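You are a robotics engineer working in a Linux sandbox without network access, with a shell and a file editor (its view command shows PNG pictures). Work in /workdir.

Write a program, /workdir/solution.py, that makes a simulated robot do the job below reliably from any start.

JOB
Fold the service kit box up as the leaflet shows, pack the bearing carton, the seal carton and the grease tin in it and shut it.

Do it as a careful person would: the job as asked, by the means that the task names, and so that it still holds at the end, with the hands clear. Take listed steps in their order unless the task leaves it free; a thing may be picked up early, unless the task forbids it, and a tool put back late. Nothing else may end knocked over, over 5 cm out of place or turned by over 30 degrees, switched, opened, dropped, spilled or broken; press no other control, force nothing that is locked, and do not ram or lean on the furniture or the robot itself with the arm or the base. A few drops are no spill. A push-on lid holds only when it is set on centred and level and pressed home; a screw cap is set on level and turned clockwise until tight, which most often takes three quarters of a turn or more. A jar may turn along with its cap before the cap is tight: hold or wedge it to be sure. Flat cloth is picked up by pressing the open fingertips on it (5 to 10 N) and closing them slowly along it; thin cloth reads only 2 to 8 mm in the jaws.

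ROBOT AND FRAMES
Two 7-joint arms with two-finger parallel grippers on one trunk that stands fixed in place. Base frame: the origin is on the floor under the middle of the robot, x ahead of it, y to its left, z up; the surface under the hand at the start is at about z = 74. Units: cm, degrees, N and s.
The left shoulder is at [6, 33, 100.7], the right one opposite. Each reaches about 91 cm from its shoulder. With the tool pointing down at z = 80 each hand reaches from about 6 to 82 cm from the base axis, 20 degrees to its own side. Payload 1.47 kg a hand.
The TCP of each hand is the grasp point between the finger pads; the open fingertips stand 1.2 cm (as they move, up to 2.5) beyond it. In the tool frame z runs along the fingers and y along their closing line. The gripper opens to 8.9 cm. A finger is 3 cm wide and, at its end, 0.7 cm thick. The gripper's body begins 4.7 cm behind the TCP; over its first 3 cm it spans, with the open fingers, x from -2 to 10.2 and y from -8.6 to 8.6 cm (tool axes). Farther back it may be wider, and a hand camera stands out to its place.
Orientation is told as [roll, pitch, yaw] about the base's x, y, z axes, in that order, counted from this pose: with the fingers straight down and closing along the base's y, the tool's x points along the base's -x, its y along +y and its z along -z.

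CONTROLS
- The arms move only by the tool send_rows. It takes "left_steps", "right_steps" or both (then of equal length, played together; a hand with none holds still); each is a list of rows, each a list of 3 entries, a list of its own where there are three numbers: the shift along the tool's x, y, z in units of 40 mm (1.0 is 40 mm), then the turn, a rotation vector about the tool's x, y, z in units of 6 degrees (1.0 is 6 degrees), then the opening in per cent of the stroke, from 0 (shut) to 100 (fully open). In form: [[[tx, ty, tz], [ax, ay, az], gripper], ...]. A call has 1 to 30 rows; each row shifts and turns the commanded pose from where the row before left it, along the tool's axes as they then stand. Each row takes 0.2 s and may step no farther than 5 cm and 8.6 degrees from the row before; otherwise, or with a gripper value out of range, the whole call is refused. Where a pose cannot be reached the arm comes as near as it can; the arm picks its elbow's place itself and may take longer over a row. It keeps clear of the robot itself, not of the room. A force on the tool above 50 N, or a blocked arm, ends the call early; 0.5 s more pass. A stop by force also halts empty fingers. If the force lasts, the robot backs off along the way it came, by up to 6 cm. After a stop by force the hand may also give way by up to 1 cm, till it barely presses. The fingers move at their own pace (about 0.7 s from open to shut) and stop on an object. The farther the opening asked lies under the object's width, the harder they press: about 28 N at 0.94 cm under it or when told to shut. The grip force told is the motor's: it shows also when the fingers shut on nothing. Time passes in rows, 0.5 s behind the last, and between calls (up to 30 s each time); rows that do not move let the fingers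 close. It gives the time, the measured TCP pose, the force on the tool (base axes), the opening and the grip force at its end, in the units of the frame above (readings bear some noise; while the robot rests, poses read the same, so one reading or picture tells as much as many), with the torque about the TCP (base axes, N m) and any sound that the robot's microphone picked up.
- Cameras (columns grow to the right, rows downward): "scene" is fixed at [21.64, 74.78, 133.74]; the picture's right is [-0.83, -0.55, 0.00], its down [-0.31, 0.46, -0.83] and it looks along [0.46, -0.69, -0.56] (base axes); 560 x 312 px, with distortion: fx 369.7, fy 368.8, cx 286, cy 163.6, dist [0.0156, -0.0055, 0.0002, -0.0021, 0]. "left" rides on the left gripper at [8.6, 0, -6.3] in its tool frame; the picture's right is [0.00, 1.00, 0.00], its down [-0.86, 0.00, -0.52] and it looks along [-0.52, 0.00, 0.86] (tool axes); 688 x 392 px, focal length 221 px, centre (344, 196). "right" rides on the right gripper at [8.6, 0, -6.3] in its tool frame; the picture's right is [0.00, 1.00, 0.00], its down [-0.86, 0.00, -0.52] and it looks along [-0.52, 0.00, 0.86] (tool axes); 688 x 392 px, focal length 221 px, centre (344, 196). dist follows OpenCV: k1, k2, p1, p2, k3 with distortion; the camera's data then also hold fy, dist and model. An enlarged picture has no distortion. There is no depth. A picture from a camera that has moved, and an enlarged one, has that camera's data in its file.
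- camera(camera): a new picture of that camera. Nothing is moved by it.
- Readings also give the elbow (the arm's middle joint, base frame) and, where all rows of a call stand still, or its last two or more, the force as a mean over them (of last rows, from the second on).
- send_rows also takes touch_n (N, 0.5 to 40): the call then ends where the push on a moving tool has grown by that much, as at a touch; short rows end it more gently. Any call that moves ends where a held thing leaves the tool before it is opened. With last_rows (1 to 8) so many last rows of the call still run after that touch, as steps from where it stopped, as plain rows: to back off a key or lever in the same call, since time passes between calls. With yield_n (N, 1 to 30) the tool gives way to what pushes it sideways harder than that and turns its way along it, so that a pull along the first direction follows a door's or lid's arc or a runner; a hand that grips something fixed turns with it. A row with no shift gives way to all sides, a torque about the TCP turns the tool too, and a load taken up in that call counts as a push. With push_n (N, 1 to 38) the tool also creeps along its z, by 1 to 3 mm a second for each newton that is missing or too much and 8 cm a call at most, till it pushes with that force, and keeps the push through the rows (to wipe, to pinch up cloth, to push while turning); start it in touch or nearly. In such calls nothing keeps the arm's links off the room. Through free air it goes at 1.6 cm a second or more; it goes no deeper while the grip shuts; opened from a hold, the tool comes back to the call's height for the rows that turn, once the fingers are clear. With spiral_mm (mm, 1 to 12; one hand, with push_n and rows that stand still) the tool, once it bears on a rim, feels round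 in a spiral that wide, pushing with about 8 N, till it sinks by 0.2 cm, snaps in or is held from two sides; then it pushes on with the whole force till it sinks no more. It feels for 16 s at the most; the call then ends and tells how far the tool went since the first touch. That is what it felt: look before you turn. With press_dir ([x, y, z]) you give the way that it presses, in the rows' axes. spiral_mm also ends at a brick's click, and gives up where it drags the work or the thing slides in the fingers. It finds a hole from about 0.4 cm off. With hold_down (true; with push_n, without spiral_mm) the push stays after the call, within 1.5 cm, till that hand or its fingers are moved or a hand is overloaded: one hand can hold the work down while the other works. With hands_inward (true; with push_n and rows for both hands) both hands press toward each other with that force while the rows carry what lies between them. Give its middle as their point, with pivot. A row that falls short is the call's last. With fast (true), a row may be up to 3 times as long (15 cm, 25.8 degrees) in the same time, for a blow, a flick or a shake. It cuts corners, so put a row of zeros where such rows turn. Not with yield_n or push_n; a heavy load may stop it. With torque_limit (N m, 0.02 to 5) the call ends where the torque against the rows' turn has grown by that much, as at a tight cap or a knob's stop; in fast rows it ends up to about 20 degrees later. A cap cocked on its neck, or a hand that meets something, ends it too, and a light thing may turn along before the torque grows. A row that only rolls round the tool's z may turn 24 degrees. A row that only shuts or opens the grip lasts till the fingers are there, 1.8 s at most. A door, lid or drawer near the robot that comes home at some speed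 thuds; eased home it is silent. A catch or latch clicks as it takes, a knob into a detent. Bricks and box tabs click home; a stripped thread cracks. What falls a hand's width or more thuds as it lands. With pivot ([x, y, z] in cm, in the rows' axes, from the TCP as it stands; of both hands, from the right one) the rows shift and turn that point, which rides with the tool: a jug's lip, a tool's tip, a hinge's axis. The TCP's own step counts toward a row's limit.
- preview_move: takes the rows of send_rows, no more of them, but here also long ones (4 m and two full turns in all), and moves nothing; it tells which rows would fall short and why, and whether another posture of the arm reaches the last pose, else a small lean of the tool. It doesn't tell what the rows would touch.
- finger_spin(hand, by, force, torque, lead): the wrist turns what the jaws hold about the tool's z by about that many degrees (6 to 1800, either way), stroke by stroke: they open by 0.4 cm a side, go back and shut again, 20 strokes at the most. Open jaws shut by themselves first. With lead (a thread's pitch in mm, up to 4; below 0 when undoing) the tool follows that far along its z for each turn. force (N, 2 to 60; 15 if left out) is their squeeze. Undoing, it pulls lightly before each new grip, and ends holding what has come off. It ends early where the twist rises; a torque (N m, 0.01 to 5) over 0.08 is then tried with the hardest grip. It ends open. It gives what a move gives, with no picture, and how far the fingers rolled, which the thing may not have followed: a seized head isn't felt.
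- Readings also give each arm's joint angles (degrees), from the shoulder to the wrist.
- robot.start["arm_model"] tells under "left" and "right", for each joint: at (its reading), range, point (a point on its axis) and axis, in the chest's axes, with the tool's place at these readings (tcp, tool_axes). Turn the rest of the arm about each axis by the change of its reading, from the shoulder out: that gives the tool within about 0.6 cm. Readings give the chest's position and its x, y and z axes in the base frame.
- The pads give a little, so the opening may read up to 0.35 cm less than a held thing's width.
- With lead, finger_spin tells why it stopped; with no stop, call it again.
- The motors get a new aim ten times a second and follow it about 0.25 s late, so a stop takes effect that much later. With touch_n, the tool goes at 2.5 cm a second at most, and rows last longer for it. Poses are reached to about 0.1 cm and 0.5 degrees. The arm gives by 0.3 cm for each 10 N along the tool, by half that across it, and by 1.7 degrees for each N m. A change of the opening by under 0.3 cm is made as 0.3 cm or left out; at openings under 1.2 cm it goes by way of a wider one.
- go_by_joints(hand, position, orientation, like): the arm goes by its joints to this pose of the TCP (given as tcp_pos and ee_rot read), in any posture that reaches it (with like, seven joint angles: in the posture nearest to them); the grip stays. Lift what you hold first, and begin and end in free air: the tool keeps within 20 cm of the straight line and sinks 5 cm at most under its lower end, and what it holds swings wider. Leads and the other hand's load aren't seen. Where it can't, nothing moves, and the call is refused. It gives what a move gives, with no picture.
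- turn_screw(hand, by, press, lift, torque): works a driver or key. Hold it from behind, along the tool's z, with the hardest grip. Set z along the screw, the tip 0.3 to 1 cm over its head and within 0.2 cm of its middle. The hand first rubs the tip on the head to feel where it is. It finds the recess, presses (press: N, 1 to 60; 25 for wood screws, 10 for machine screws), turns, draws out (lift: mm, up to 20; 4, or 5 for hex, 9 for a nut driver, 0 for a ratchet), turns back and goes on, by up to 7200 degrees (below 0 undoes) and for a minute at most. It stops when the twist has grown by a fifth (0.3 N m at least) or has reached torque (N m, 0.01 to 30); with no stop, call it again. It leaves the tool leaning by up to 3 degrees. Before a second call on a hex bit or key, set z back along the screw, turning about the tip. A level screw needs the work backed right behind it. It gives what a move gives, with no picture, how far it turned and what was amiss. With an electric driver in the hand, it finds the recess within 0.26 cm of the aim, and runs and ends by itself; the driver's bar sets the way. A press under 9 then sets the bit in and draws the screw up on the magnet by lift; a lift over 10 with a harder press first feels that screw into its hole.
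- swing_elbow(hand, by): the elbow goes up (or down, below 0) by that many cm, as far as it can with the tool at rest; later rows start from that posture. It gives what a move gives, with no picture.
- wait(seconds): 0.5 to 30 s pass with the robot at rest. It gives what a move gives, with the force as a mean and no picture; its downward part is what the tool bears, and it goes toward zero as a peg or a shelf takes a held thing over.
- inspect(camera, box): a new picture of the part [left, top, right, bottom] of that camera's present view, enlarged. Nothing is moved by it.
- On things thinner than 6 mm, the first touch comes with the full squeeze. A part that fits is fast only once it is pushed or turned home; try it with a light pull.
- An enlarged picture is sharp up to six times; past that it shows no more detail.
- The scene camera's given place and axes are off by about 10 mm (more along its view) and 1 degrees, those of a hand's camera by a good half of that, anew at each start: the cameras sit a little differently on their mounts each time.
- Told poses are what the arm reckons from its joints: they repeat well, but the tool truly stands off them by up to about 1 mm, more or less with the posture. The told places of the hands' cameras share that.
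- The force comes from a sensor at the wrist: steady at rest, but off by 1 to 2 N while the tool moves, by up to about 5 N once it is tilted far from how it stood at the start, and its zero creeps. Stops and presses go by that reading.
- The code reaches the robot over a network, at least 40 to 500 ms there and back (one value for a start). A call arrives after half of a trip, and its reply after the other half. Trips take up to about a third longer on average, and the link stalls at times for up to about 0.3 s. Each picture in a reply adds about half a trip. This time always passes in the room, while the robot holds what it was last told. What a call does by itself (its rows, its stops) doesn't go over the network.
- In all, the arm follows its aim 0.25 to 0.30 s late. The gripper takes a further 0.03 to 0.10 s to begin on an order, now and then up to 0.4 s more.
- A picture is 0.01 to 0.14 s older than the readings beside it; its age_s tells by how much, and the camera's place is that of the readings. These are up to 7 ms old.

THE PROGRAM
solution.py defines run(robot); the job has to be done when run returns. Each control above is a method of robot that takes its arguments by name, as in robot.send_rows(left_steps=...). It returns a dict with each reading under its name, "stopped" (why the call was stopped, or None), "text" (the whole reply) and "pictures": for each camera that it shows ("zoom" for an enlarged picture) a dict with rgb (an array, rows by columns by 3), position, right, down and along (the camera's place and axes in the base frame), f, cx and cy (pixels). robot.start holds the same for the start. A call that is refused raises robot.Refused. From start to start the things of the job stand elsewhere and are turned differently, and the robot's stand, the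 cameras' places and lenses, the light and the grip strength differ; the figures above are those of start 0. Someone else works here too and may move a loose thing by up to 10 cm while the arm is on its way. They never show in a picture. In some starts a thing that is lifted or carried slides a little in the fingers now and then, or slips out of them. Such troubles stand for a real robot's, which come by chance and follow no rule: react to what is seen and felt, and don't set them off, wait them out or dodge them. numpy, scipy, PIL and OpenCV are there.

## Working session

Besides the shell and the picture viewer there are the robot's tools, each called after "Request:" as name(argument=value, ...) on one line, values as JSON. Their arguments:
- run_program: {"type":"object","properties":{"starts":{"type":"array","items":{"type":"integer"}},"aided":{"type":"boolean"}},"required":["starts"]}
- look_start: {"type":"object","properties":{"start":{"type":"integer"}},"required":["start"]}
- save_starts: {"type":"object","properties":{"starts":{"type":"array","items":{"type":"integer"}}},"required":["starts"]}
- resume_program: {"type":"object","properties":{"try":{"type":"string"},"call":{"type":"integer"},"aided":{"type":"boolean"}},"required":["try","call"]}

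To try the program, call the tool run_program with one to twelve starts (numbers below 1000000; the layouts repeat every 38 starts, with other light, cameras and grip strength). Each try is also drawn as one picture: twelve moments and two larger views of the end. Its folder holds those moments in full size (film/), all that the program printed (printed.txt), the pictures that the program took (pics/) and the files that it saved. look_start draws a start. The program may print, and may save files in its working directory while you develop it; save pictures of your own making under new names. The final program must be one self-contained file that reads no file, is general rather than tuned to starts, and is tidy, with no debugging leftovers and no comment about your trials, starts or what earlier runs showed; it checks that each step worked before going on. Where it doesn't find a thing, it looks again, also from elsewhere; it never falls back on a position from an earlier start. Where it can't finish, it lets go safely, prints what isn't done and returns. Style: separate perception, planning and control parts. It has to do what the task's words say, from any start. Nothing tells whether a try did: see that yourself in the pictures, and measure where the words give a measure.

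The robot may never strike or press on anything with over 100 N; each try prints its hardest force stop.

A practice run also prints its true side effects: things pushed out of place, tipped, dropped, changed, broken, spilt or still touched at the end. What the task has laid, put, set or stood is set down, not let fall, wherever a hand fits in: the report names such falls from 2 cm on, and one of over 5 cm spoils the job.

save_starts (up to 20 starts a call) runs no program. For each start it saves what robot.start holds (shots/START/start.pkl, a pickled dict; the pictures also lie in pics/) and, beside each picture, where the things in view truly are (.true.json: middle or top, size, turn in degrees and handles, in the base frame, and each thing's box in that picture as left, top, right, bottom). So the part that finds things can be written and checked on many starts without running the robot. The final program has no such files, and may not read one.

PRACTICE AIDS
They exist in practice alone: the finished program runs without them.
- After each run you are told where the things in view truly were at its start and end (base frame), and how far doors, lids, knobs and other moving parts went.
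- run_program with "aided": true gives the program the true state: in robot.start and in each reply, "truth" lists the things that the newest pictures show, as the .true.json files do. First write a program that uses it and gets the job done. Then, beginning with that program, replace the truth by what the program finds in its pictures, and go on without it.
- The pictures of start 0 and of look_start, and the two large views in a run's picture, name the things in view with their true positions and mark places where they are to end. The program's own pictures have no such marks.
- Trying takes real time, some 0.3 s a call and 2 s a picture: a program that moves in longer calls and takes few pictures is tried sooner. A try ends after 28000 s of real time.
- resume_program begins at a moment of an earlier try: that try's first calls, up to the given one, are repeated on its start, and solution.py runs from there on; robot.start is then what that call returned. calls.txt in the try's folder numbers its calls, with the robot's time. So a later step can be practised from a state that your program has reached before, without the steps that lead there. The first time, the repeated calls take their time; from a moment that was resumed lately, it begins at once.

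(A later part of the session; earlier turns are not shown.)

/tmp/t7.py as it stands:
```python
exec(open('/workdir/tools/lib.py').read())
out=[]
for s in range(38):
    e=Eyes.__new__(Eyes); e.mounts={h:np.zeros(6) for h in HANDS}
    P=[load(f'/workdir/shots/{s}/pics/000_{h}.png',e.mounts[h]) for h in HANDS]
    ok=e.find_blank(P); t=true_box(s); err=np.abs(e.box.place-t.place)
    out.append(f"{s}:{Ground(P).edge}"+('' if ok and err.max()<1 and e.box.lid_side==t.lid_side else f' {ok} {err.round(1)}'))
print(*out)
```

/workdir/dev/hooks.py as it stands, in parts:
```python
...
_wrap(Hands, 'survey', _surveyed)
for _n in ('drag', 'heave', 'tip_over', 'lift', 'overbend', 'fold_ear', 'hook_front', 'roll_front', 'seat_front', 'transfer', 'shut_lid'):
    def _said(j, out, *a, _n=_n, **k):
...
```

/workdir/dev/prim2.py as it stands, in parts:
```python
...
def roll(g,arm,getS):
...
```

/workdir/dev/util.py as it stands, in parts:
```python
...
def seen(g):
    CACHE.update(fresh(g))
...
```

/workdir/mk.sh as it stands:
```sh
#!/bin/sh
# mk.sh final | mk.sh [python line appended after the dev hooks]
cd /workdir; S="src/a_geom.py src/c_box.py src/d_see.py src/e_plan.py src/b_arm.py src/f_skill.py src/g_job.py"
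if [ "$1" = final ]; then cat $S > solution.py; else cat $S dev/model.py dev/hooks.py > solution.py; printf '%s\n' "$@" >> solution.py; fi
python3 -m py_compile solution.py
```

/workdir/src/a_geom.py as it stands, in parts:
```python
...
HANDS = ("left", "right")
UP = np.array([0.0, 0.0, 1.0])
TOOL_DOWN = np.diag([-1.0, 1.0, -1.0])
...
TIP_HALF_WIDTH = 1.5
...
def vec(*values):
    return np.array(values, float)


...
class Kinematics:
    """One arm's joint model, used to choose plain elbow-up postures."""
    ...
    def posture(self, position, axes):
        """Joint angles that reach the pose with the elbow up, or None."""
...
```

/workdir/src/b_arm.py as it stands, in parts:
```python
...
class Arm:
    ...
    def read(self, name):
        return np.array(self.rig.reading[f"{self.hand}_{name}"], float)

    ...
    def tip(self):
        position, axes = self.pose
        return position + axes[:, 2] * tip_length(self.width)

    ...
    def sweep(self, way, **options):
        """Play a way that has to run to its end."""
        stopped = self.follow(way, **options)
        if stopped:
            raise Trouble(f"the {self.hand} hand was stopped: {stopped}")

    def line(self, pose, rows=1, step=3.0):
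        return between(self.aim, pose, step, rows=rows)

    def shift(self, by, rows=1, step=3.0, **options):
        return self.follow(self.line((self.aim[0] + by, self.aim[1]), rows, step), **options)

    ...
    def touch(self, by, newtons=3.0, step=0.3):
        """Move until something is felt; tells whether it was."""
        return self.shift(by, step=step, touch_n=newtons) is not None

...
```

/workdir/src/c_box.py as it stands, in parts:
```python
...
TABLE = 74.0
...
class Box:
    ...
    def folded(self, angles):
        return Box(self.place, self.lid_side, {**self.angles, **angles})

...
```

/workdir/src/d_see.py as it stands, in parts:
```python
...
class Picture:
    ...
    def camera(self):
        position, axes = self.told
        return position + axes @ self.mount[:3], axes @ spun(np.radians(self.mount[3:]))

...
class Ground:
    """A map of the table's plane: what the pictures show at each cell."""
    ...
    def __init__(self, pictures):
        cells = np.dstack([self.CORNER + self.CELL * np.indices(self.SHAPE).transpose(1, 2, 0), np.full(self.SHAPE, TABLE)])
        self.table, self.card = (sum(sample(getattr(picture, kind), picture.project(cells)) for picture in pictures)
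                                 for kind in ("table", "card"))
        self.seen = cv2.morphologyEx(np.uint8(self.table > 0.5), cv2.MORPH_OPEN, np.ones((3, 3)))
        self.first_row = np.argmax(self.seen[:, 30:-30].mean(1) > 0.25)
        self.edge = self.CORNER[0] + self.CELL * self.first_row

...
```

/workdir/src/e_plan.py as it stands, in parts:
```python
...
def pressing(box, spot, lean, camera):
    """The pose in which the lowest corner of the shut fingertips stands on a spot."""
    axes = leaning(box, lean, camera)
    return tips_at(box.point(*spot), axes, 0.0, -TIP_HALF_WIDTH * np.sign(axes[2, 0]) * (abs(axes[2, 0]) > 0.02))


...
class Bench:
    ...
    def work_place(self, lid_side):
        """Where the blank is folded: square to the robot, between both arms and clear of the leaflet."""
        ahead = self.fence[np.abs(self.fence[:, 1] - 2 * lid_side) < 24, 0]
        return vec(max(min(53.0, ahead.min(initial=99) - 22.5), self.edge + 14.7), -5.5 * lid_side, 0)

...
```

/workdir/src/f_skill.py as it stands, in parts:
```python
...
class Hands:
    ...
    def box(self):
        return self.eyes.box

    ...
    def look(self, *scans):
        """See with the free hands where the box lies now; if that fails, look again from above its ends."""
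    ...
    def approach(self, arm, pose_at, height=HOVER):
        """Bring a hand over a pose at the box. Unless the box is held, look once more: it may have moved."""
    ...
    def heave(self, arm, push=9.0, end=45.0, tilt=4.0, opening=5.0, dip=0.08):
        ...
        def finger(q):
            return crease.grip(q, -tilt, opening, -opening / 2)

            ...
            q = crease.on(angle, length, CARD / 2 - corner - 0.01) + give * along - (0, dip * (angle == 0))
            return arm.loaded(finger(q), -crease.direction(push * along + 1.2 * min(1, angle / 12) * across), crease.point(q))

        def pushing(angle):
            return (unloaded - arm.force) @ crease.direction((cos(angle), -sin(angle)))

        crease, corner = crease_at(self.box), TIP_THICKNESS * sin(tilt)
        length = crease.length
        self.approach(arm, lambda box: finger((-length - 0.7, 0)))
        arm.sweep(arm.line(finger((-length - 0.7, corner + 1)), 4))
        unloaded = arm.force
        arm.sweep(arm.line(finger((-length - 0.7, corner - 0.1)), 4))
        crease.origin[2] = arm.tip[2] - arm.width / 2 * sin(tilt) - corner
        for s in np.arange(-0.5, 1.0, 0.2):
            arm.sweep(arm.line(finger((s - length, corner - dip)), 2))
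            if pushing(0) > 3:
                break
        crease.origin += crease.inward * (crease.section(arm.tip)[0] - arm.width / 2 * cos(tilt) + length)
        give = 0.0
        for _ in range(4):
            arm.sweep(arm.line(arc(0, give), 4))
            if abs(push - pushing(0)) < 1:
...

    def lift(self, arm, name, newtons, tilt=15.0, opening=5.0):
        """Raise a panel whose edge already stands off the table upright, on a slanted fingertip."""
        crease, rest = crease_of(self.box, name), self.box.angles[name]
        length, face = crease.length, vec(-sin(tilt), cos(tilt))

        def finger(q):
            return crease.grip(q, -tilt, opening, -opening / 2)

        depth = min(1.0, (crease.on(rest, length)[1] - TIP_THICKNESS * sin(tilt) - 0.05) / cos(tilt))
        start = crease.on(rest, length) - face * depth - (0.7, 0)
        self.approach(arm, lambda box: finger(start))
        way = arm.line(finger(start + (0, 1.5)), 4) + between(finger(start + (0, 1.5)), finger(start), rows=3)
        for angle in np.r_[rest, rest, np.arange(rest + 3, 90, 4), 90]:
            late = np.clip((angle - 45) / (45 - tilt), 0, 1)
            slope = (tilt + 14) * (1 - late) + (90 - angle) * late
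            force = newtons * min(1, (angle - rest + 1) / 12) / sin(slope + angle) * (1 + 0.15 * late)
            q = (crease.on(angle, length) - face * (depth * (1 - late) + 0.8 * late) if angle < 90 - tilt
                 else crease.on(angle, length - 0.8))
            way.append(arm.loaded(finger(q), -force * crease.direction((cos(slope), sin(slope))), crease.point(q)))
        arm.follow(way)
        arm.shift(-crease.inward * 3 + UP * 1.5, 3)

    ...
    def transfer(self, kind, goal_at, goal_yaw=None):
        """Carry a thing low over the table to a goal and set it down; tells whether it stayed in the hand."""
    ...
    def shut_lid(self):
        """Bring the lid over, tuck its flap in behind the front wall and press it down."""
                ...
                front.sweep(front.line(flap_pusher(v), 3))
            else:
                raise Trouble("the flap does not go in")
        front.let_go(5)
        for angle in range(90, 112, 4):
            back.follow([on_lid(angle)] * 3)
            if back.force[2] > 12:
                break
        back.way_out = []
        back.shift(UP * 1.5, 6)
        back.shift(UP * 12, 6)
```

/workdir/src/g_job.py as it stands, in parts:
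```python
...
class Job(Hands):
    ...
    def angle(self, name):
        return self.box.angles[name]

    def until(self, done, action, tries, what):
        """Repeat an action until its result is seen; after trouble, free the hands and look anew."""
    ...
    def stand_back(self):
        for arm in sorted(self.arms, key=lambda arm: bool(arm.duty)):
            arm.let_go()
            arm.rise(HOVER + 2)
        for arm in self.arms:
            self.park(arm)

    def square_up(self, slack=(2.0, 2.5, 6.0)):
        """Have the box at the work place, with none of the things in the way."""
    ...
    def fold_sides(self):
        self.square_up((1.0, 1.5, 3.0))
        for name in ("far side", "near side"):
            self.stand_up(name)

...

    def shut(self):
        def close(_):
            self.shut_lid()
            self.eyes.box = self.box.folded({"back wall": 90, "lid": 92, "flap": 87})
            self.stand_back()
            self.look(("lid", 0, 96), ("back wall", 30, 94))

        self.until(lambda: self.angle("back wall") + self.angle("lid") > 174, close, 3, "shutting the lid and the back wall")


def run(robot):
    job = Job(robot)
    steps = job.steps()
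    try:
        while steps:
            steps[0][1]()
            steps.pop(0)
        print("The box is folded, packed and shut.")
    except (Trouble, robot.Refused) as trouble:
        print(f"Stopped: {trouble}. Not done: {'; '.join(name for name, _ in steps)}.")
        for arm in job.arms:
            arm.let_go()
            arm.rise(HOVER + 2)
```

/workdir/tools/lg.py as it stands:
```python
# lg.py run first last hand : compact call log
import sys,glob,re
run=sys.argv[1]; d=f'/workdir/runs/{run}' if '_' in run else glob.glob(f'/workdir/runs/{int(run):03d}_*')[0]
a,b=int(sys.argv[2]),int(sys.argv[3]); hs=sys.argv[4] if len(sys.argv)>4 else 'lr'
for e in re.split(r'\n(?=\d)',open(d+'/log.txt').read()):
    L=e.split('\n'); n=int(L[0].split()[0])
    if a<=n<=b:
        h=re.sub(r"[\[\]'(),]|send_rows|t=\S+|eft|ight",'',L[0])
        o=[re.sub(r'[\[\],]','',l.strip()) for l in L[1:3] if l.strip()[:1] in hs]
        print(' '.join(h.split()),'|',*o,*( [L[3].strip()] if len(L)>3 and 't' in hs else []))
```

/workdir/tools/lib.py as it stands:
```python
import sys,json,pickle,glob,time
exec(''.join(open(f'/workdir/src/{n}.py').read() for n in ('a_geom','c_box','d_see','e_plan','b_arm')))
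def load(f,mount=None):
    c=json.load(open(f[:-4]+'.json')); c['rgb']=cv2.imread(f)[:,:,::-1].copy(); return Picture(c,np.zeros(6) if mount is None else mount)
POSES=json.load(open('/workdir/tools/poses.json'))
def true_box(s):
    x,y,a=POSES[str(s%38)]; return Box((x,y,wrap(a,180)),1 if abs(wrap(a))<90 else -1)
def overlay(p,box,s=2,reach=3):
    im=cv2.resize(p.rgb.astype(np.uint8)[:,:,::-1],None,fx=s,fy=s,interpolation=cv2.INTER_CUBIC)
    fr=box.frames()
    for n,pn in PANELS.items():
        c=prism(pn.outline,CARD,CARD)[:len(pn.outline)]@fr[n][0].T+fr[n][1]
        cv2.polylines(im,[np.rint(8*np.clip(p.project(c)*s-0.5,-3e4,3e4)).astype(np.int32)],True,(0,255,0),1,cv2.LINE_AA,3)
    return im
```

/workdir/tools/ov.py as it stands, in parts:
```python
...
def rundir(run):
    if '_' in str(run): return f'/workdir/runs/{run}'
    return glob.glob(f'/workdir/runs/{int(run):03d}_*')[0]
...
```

```bash
cd /workdir && cp solution.py dev/sol_061.py && head -42 runs/061_start33/printed.txt | cut -c1-170; python3 tools/lg.py 061_start4 41 50 l; echo; python3 tools/lg.py 061_start4 72 79 l; echo; python3 tools/lg.py 061_start4 99 109 l; echo; python3 tools/lg.py 061_start4 238 247 l
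```

```text
== find the blank @0 t=0.0
survey [53.2 -4.4 -6.7] 1 [-0.04  0.01 -0.11] edge 33.0 goal [53.  -5.5  0. ] [-0.7   0.09  0.26 -0.17  0.09 -0.5 ] [-0.24 -0.12 -0.33 -0.08  0.06  0.24] ('b', array([0.2
== fold the sides up @14 t=23.2
drag@31  |  [52.6 -5.4 -1.7]
heave@65  | fS=8 fW=2 
  look@74  (418, 10) [0.05 0.02 0.07] fS=16/14
lift@87 fS 5  | fS=43 
  look@89  (130, 6) [-0.04  0.07  0.04] fS=43/43
overbend@97 fS 150 28 12  | fS=96 
  look@99  (149, 7) [-0.02  0.05  0.07] fS=98/96 fFE=-45/-45 fBE=-44/-45
tip_over@118 nS 36  | nS=15 
  look@126  (404, 35) [-0.04  0.01 -0.17] nS=14/15
lift@139 nS 5  | nS=43 
  look@141  (142, 11) [ 0.06  0.06 -0.05] nS=46/43
overbend@149 nS 150 28 12  | nS=96 
  look@151  (150, 12) [ 0.01  0.04 -0.06] nS=98/96 nFE=-44/-45 nBE=-44/-45
== fold the ears in @151 t=274.5
fold_ear@170 1 -1 -55 149 60  | fS=83 nS=96 fFE=78 nFE=-45 fBE=-45 nBE=-45 
  look@175  (249, 44) [ 0.02  0.01 -0.  ] fS=93/90
  ear fFE=78/78
fold_ear@186 1 1 -55 149 60  | fS=83 nS=96 fFE=78 nFE=-45 fBE=77 nBE=-45 
  look@191  (267, 45) [0.02 0.11 0.25] fS=93/91
  ear fBE=84/77
fold_ear@202 -1 -1 -55 149 60  | fS=91 nS=83 fFE=78 nFE=81 fBE=77 nBE=-45 
  look@207  (231, 51) [-0.   -0.02 -0.04] nS=93/91
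  ear nFE=90/81
fold_ear@218 -1 1 -55 149 60  | fS=91 nS=83 fFE=78 nFE=81 fBE=77 nBE=77 
  look@223  (255, 48) [-0.02  0.1  -0.16] nS=92/91
  ear nBE=78/77
== roll the front wall over and lock it @223 t=416.0
tip_over@248 FW 48  | FW=20 
  look@256  (405, 21) [-0.04  0.01 -0.24] FW=20/20
  look@260  (274, 34) [-0.06 -0.25 -0.01]
lift@269 FW 3  | FW=41 
  look@271  (132, 14) [ 0.02 -0.05 -0.11] FW=44/41
hook_front@274 105  | fS=90 nS=89 fFE=85 nFE=84 fBE=77 nBE=77 FW=38 WT=37 
  look@276  (104, 12) [ 0.04 -0.06 -0.23] FW=37/38 WT=38/37
   STOP@281 stopped in row 22 (right hand): the held thing left the tool; the commanded pose is now the measured one
roll_front@292  | fS=90 nS=90 fFE=90 nFE=90 fBE=77 nBE=77 FW=89 WT=78 IW=101 
  look@294  (111, 16) [ 0.04 -0.02  0.02] FW=91/89
   !!@298 heard: click, click
seat_front@305 4.04 | fS=90 nS=90 fFE=90 nFE=90 fBE=77 nBE=77 FW=89 WT=92 IW=87 
42 l 2 | l p=53.37 26.88 93.95 r=0.1 -0.1 -89.9 F=-0.1 0.0 0.3 w=4.97
43 go_by_joints l 0 | l p=42.24 6.54 86.05 r=4.0 0.3 -88.3 F=-0.1 0.3 0.3 w=4.97
44 l 4 | l p=42.28 6.57 77.48 r=4.1 0.0 -88.3 F=-0.2 0.0 0.3 w=4.97
45 l 4 | l p=42.26 6.5 76.43 r=4.2 0.0 -88.2 F=-0.7 0.8 1.7 w=4.97
46 l 2 | l p=42.3 6.47 76.42 r=4.1 0.0 -88.3 F=-1.7 1.2 2.8 w=4.97
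47 l 2 | l p=42.36 6.49 76.41 r=3.9 0.0 -88.5 F=-4.9 0.5 3.8 w=5.04
48 l 4 | l p=42.41 6.47 76.41 r=4.1 0.0 -88.5 F=-9.3 0.6 2.7 w=5.12
49 l 6 | l p=42.99 6.54 77.24 r=4.8 -0.2 -87.9 F=-0.2 0.2 0.2 w=4.97
50 l 3 | l p=40.39 6.5 79.24 r=4.8 -0.1 -88.0 F=-0.1 0.1 0.0 w=4.97

72 l 4 | l p=42.18 6.54 76.41 r=4.1 0.0 -88.2 F=0.6 1.0 1.9 w=4.99
73 l 2 | l p=42.29 6.54 76.38 r=4.1 0.1 -88.3 F=-1.6 1.1 3.9 w=4.99
74 l 2 | l p=42.31 6.54 76.38 r=4.0 0.1 -88.4 F=-3.0 0.9 3.5 w=5.04
75 l 2 | l p=42.35 6.54 76.37 r=3.7 0.2 -88.6 F=-6.7 0.8 5.2 w=5.12
76 l 4 | l p=42.32 6.54 76.39 r=4.1 0.1 -88.5 F=-6.7 -0.6 2.0 w=5.07
77 l 4 | l p=42.35 6.54 76.38 r=4.0 0.1 -88.6 F=-8.9 0.4 2.9 w=5.12
78 l 6 | l p=42.94 6.63 77.14 r=4.6 -0.1 -88.0 F=-0.2 0.1 0.0 w=4.97
79 l 3 | l p=40.46 6.5 79.06 r=4.9 -0.2 -88.0 F=-0.2 0.2 -0.1 w=4.97

99 go_by_joints l 0 | l p=42.21 6.6 85.98 r=4.0 0.1 -88.4 F=-0.3 0.1 0.0 w=4.99
100 l 4 | l p=42.2 6.56 77.49 r=4.0 0.1 -88.4 F=-0.3 0.0 0.2 w=4.99
101 l 4 | l p=42.22 6.63 76.42 r=4.1 0.1 -88.4 F=-0.8 0.2 1.0 w=4.99
102 l 2 | l p=42.33 6.59 76.42 r=4.0 0.1 -88.5 F=-2.8 -0.1 2.4 w=4.99
103 l 2 | l p=42.38 6.59 76.4 r=3.7 0.2 -88.6 F=-6.6 1.5 4.5 w=5.12
104 l 4 | l p=42.95 6.69 76.73 r=4.6 -0.1 -87.9 F=-0.1 0.8 2.1 w=4.99
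105 l 4 | l p=43.0 6.67 76.72 r=4.4 0.0 -88.1 F=-2.6 0.8 3.7 w=5.04
106 l 4 | l p=43.26 6.6 76.83 r=4.3 0.0 -88.1 F=-3.7 0.5 5.4 w=5.07
107 l 4 | l p=43.53 6.6 76.8 r=4.2 0.0 -88.1 F=-4.8 0.6 6.8 w=5.07
108 l 6 | l p=43.97 6.73 77.17 r=4.7 0.0 -88.0 F=-0.6 0.2 0.0 w=4.99
109 l 3 | l p=41.47 6.7 79.19 r=4.8 -0.1 -88.0 F=-0.2 0.3 -0.1 w=4.99

238 l 4 | l p=42.34 6.64 77.51 r=4.1 0.1 -88.2 F=-0.3 0.3 0.7 w=4.99
239 l 4 | l p=42.33 6.64 76.43 r=4.1 0.1 -88.2 F=-0.1 0.2 1.4 w=4.99
240 l 2 | l p=42.36 6.63 76.42 r=4.0 0.1 -88.4 F=-3.5 0.7 3.6 w=5.04
241 l 4 | l p=43.0 6.58 76.75 r=4.5 -0.1 -88.0 F=0.4 0.3 2.0 w=4.97
242 l 4 | l p=42.99 6.65 76.57 r=4.5 -0.3 -88.1 F=-3.5 -0.2 1.5 w=5.04
243 l 4 | l p=43.05 6.65 76.53 r=4.2 -0.2 -88.2 F=-7.1 0.1 3.2 w=5.12
244 l 4 | l p=43.09 6.64 76.51 r=4.0 -0.1 -88.3 F=-9.2 0.8 4.3 w=5.15
245 l 6 | l p=43.09 6.65 76.94 r=4.1 -0.1 -88.2 F=-7.7 -0.4 0.2 w=5.12
246 l 6 | l p=43.16 6.67 77.84 r=4.0 -0.1 -88.2 F=-9.0 -0.5 0.4 w=5.15
247 l 6 | l p=43.24 6.7 78.94 r=4.1 -0.1 -88.3 F=-9.1 -0.5 0.6 w=5.15
```

View /workdir/runs/061_start33/film.png

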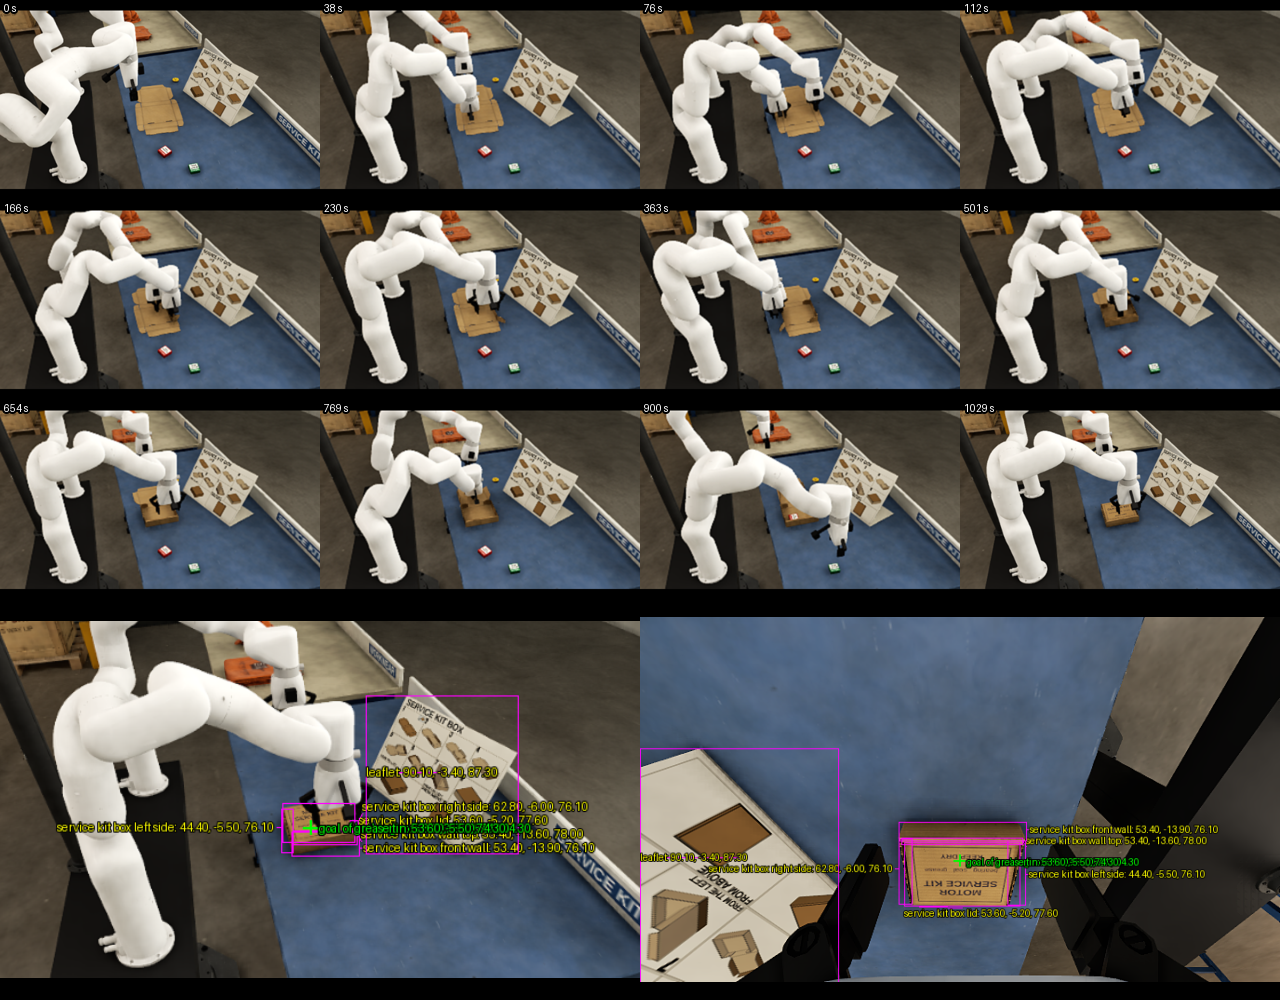

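```bash
cd /workdir && cat > /tmp/t8.py <<'EOF'
exec(open('/workdir/tools/ov.py').read().split("if __name__")[0])
for run in ('061_start4','061_start33'):
    d=rundir(run); fs=sorted(x for x in glob.glob(d+'/pics/*.png') if 'scene' not in x)[:8]
    L=pickle.load(open(sorted(glob.glob(d+'/look*'))[0],'rb')); M=L[3]
    P=[load(x,M['left' if 'left' in x else 'right']) for x in fs]
    g=Ground(P); r=g.first_row
    print(run,g.edge,g.table[r-3:r+9,30:-30].mean(1).round(2),[(round(p.camera()[0][0]),Ground([p]).edge) for p in P])
EOF
python3 /tmp/t8.py; cat > /tmp/t9.py <<'EOF'
exec(open('/workdir/tools/lib.py').read())
st=pickle.load(open('/workdir/shots/33/start.pkl','rb'))
K={h[0]:Kinematics(st['arm_model'][h],np.array(st['chest position']),st['chest axes']) for h in HANDS}
for e in re.split(r'\n(?=\d)',open('/workdir/runs/061_start33/log.txt').read()):
    L=e.split('\n'); n=int(L[0].split()[0])
    if n<15 or 472<n<524: continue
    for l in L[1:3]:
        h=l.strip()[0]
        if {'l':'left','r':'right'}[h] not in L[0].split(' stopped')[0]: continue
        p,r=[np.array(eval(x)) for x in re.findall(r'\[.*?\]',l)[:2]]
        if p[0]<57 : continue
        R=Rotation.from_euler('xyz',r,degrees=True).as_matrix()@TOOL_DOWN
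        ok=[dx for dx in (7,5,3.5,2) if K[h].posture(p+vec(dx,0,0),R) is None]
        if ok: print(n,h,p,'fails at +',min(ok),end='; ')
EOF
python3 /tmp/t9.py
```

```text
061_start4 38.5 [0.08 0.16 0.22 0.41 0.46 0.4  1.59 3.17 3.22 3.16 3.13 3.08] [(33, np.float64(40.0)), (36, np.float64(40.0)), (56, np.float64(40.5)), (55, np.float64(40.5)), (47, np.float64(40.5)), (46, np.float64(40.5)), (35, np.float64(40.0)), (35, np.float64(40.0))]
061_start33 33.0 [0.   0.01 0.09 0.26 0.44 0.55 0.58 1.72 4.66 6.05 6.07 6.09] [(29, np.float64(34.0)), (28, np.float64(34.0)), (60, np.float64(36.0)), (56, np.float64(35.5)), (50, np.float64(36.0)), (47, np.float64(35.5)), (36, np.float64(35.5)), (35, np.float64(35.5))]
85 r [64.31 -8.71 86.04] fails at + 3.5; 87 r [62.92 -8.59 81.39] fails at + 5; 183 l [67.55  1.33 84.03] fails at + 5; 184 l [67.51  1.35 78.18] fails at + 5; 185 l [62.05  0.43 78.83] fails at + 7; 332 r [ 59.88 -13.48  85.26] fails at + 7; 334 r [ 59.93 -13.51  88.04] fails at + 7; 337 r [ 59.92 -13.5   88.04] fails at + 7; 421 l [64.38 16.1  85.97] fails at + 5; 423 l [63.74 16.13 80.58] fails at + 7; 
```

```bash
cd /workdir && python3 - <<'EOF'
p='src/d_see.py'; s=open(p).read()
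s=s.replace('''        self.first_row = np.argmax(self.seen[:, 30:-30].mean(1) > 0.25)
''','''        votes = self.table[:, 30:-30].mean(1)
        self.first_row = np.argmax((votes > 0.3) & (votes > 0.55 * np.roll(votes, -7)))
''')
open(p,'w').write(s)
p='src/e_plan.py'; s=open(p).read()
s=s.replace("max(min(53.0, ahead.min(initial=99) - 22.5), self.edge + 14.7)","max(min(52.5, ahead.min(initial=99) - 22.5), self.edge + 14.8)")
open(p,'w').write(s)
p='src/f_skill.py'; s=open(p).read()
s=s.replace("def lift(self, arm, name, newtons, tilt=15.0, opening=5.0):","def lift(self, arm, name, newtons, tilt=15.0, opening=7.0):")
s=s.replace('''        self.approach(arm, lambda box: finger((-length - 0.7, 0)))
        arm.sweep(arm.line(finger((-length - 0.7, corner + 1)), 4))
        unloaded = arm.force
        arm.sweep(arm.line(finger((-length - 0.7, corner - 0.1)), 4))
''','''        self.approach(arm, lambda box: finger((-length - 0.5, 0)))
        arm.sweep(arm.line(finger((-length - 0.5, corner + 1)), 4))
        unloaded = arm.force
        arm.sweep(arm.line(finger((-length - 0.5, corner - 0.1)), 4))
''').replace("for s in np.arange(-0.5, 1.0, 0.2):","for s in np.arange(-0.3, 1.0, 0.2):")
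s=s.replace('''        back.way_out = []
        back.shift(UP * 1.5, 6)
        back.shift(UP * 12, 6)
''','''        back.way_out = []
        back.shift(UP * 1.5, 6)

    def press_lid_home(self):
        """Press on the lid over its flap; gives the height at which it stands there."""
        arm = self.back
        pose = pressing(self.box, (0, -5, 6.5), (0, 0.3), (0, -1))
        arm.sweep(arm.line(pose, 5))
        arm.touch(-UP * 3.6, 8.0)
        height = arm.tip[2] - TABLE - TIP_HALF_WIDTH * abs(pose[1][2, 0])
        arm.shift(UP * 1.5, 4)
        return height
''')
open(p,'w').write(s)
p='src/g_job.py'; s=open(p).read()
s=s.replace("self.square_up((1.0, 1.5, 3.0))","self.square_up((0.7 if self.bench.edge > 37 else 1.2, 2.0, 3.0))")
a=s.index("    def shut(self):"); b=s.index("def run(robot)")
s=s[:a]+'''    def shut(self):
        heights = [99.0]

        def close(_):
            self.shut_lid()
            heights.append(self.press_lid_home())
            self.eyes.box = self.box.folded({"back wall": 90, "lid": 92, "flap": 87})
            self.stand_back()
            self.look(("lid", 0, 96), ("back wall", 30, 94))

        self.until(lambda: heights[-1] < 4.4 and self.angle("back wall") + self.angle("lid") > 165,
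                   close, 3, "shutting the lid and the back wall")


'''+s[b:]
open(p,'w').write(s)
p='dev/hooks.py'; s=open(p).read()
s=s.replace("_T = {}\n","""_T = {}
_print = print; _out = open('dev.txt', 'w')
def print(*a):
    t = ' '.join(map(str, a)); _out.write(t + '\\n'); _out.flush()
    if not re.match(r' *(look@\\d+  |==|ear |!!@\\d+ heard: click|STOP@.*left the tool|(drag|heave|tip_over|lift|overbend|fold_ear|hook_front|roll_front|seat_front|shut_lid|press_lid_home)@|transfer.*True|survey)', t): _print(t[:150])
""",1)
s=s.replace("'transfer', 'shut_lid'):","'transfer', 'shut_lid', 'press_lid_home'):")
open(p,'w').write(s)
EOF
cat > tools/dv.py <<'EOF'
# dv.py run [from to] : dev log without plain looks (add l for looks)
import sys,glob,re
run=sys.argv[1]; ds=[f'/workdir/runs/{run}'] if '_' in run else sorted(glob.glob(f'/workdir/runs/{int(run):03d}_*'))
a,b=(int(sys.argv[2]),int(sys.argv[3])) if len(sys.argv)>3 else (0,1e9); looks='l' in sys.argv[2:]
for d in ds:
    print('#',d.split('/')[-1]); n=0; out=[]
    for l in open(d+'/dev.txt'):
        m=re.search(r'@(\d+)',l); n=int(m.group(1)) if m else n; l=' '.join(l.split())
        if not a<=n<=b: continue
        if not looks:
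            if l.startswith('look') and 'BAD' not in l or l.startswith('ear') or 'left the tool' in l and 'row 2' in l: continue
            if l.startswith('=='): l='=='+l[l.index('t=')+2:]
            if l.startswith('fold_ear'): l=re.sub(r' -?1 -?1 ',' ',l); l=re.sub(r' 60 \|| [fn]S=\d+| \w+=-4\d','',l)
            if re.match('hook|roll|seat|shut',l): l=re.sub(r' [fn](S|BE)=\d+','',l)
            if l.startswith('survey'): l=l.split(' goal')[0]
        out.append(l.replace(' |','').replace('tip_over','tip').replace('overbend','ob').replace('fold_ear','fe'))
    print('; '.join(out))
EOF
python3 /tmp/t8.py | cut -c1-30; python3 /tmp/t7.py; ./mk.sh
```

```text
061_start4 40.0 [0.41 0.46 0.4
061_start33 35.5 [0.55 0.58 1.
0:40.0 1:35.5 2:40.0 3:40.0 4:40.0 5:36.0 6:36.0 7:30.0 8:40.5 9:32.0 10:35.5 11:35.5 12:35.5 13:35.5 14:34.5 15:26.0 True [1. 0. 0.] 16:40.0 17:36.0 18:35.5 19:35.5 20:40.0 21:40.5 22:35.0 23:28.0 24:22.5 25:40.0 26:31.5 True [1.1 0.2 0.7] 27:31.0 28:39.5 29:29.5 30:39.5 31:35.0 32:35.5 33:35.0 34:35.0 35:29.5 36:31.0 37:35.5
```

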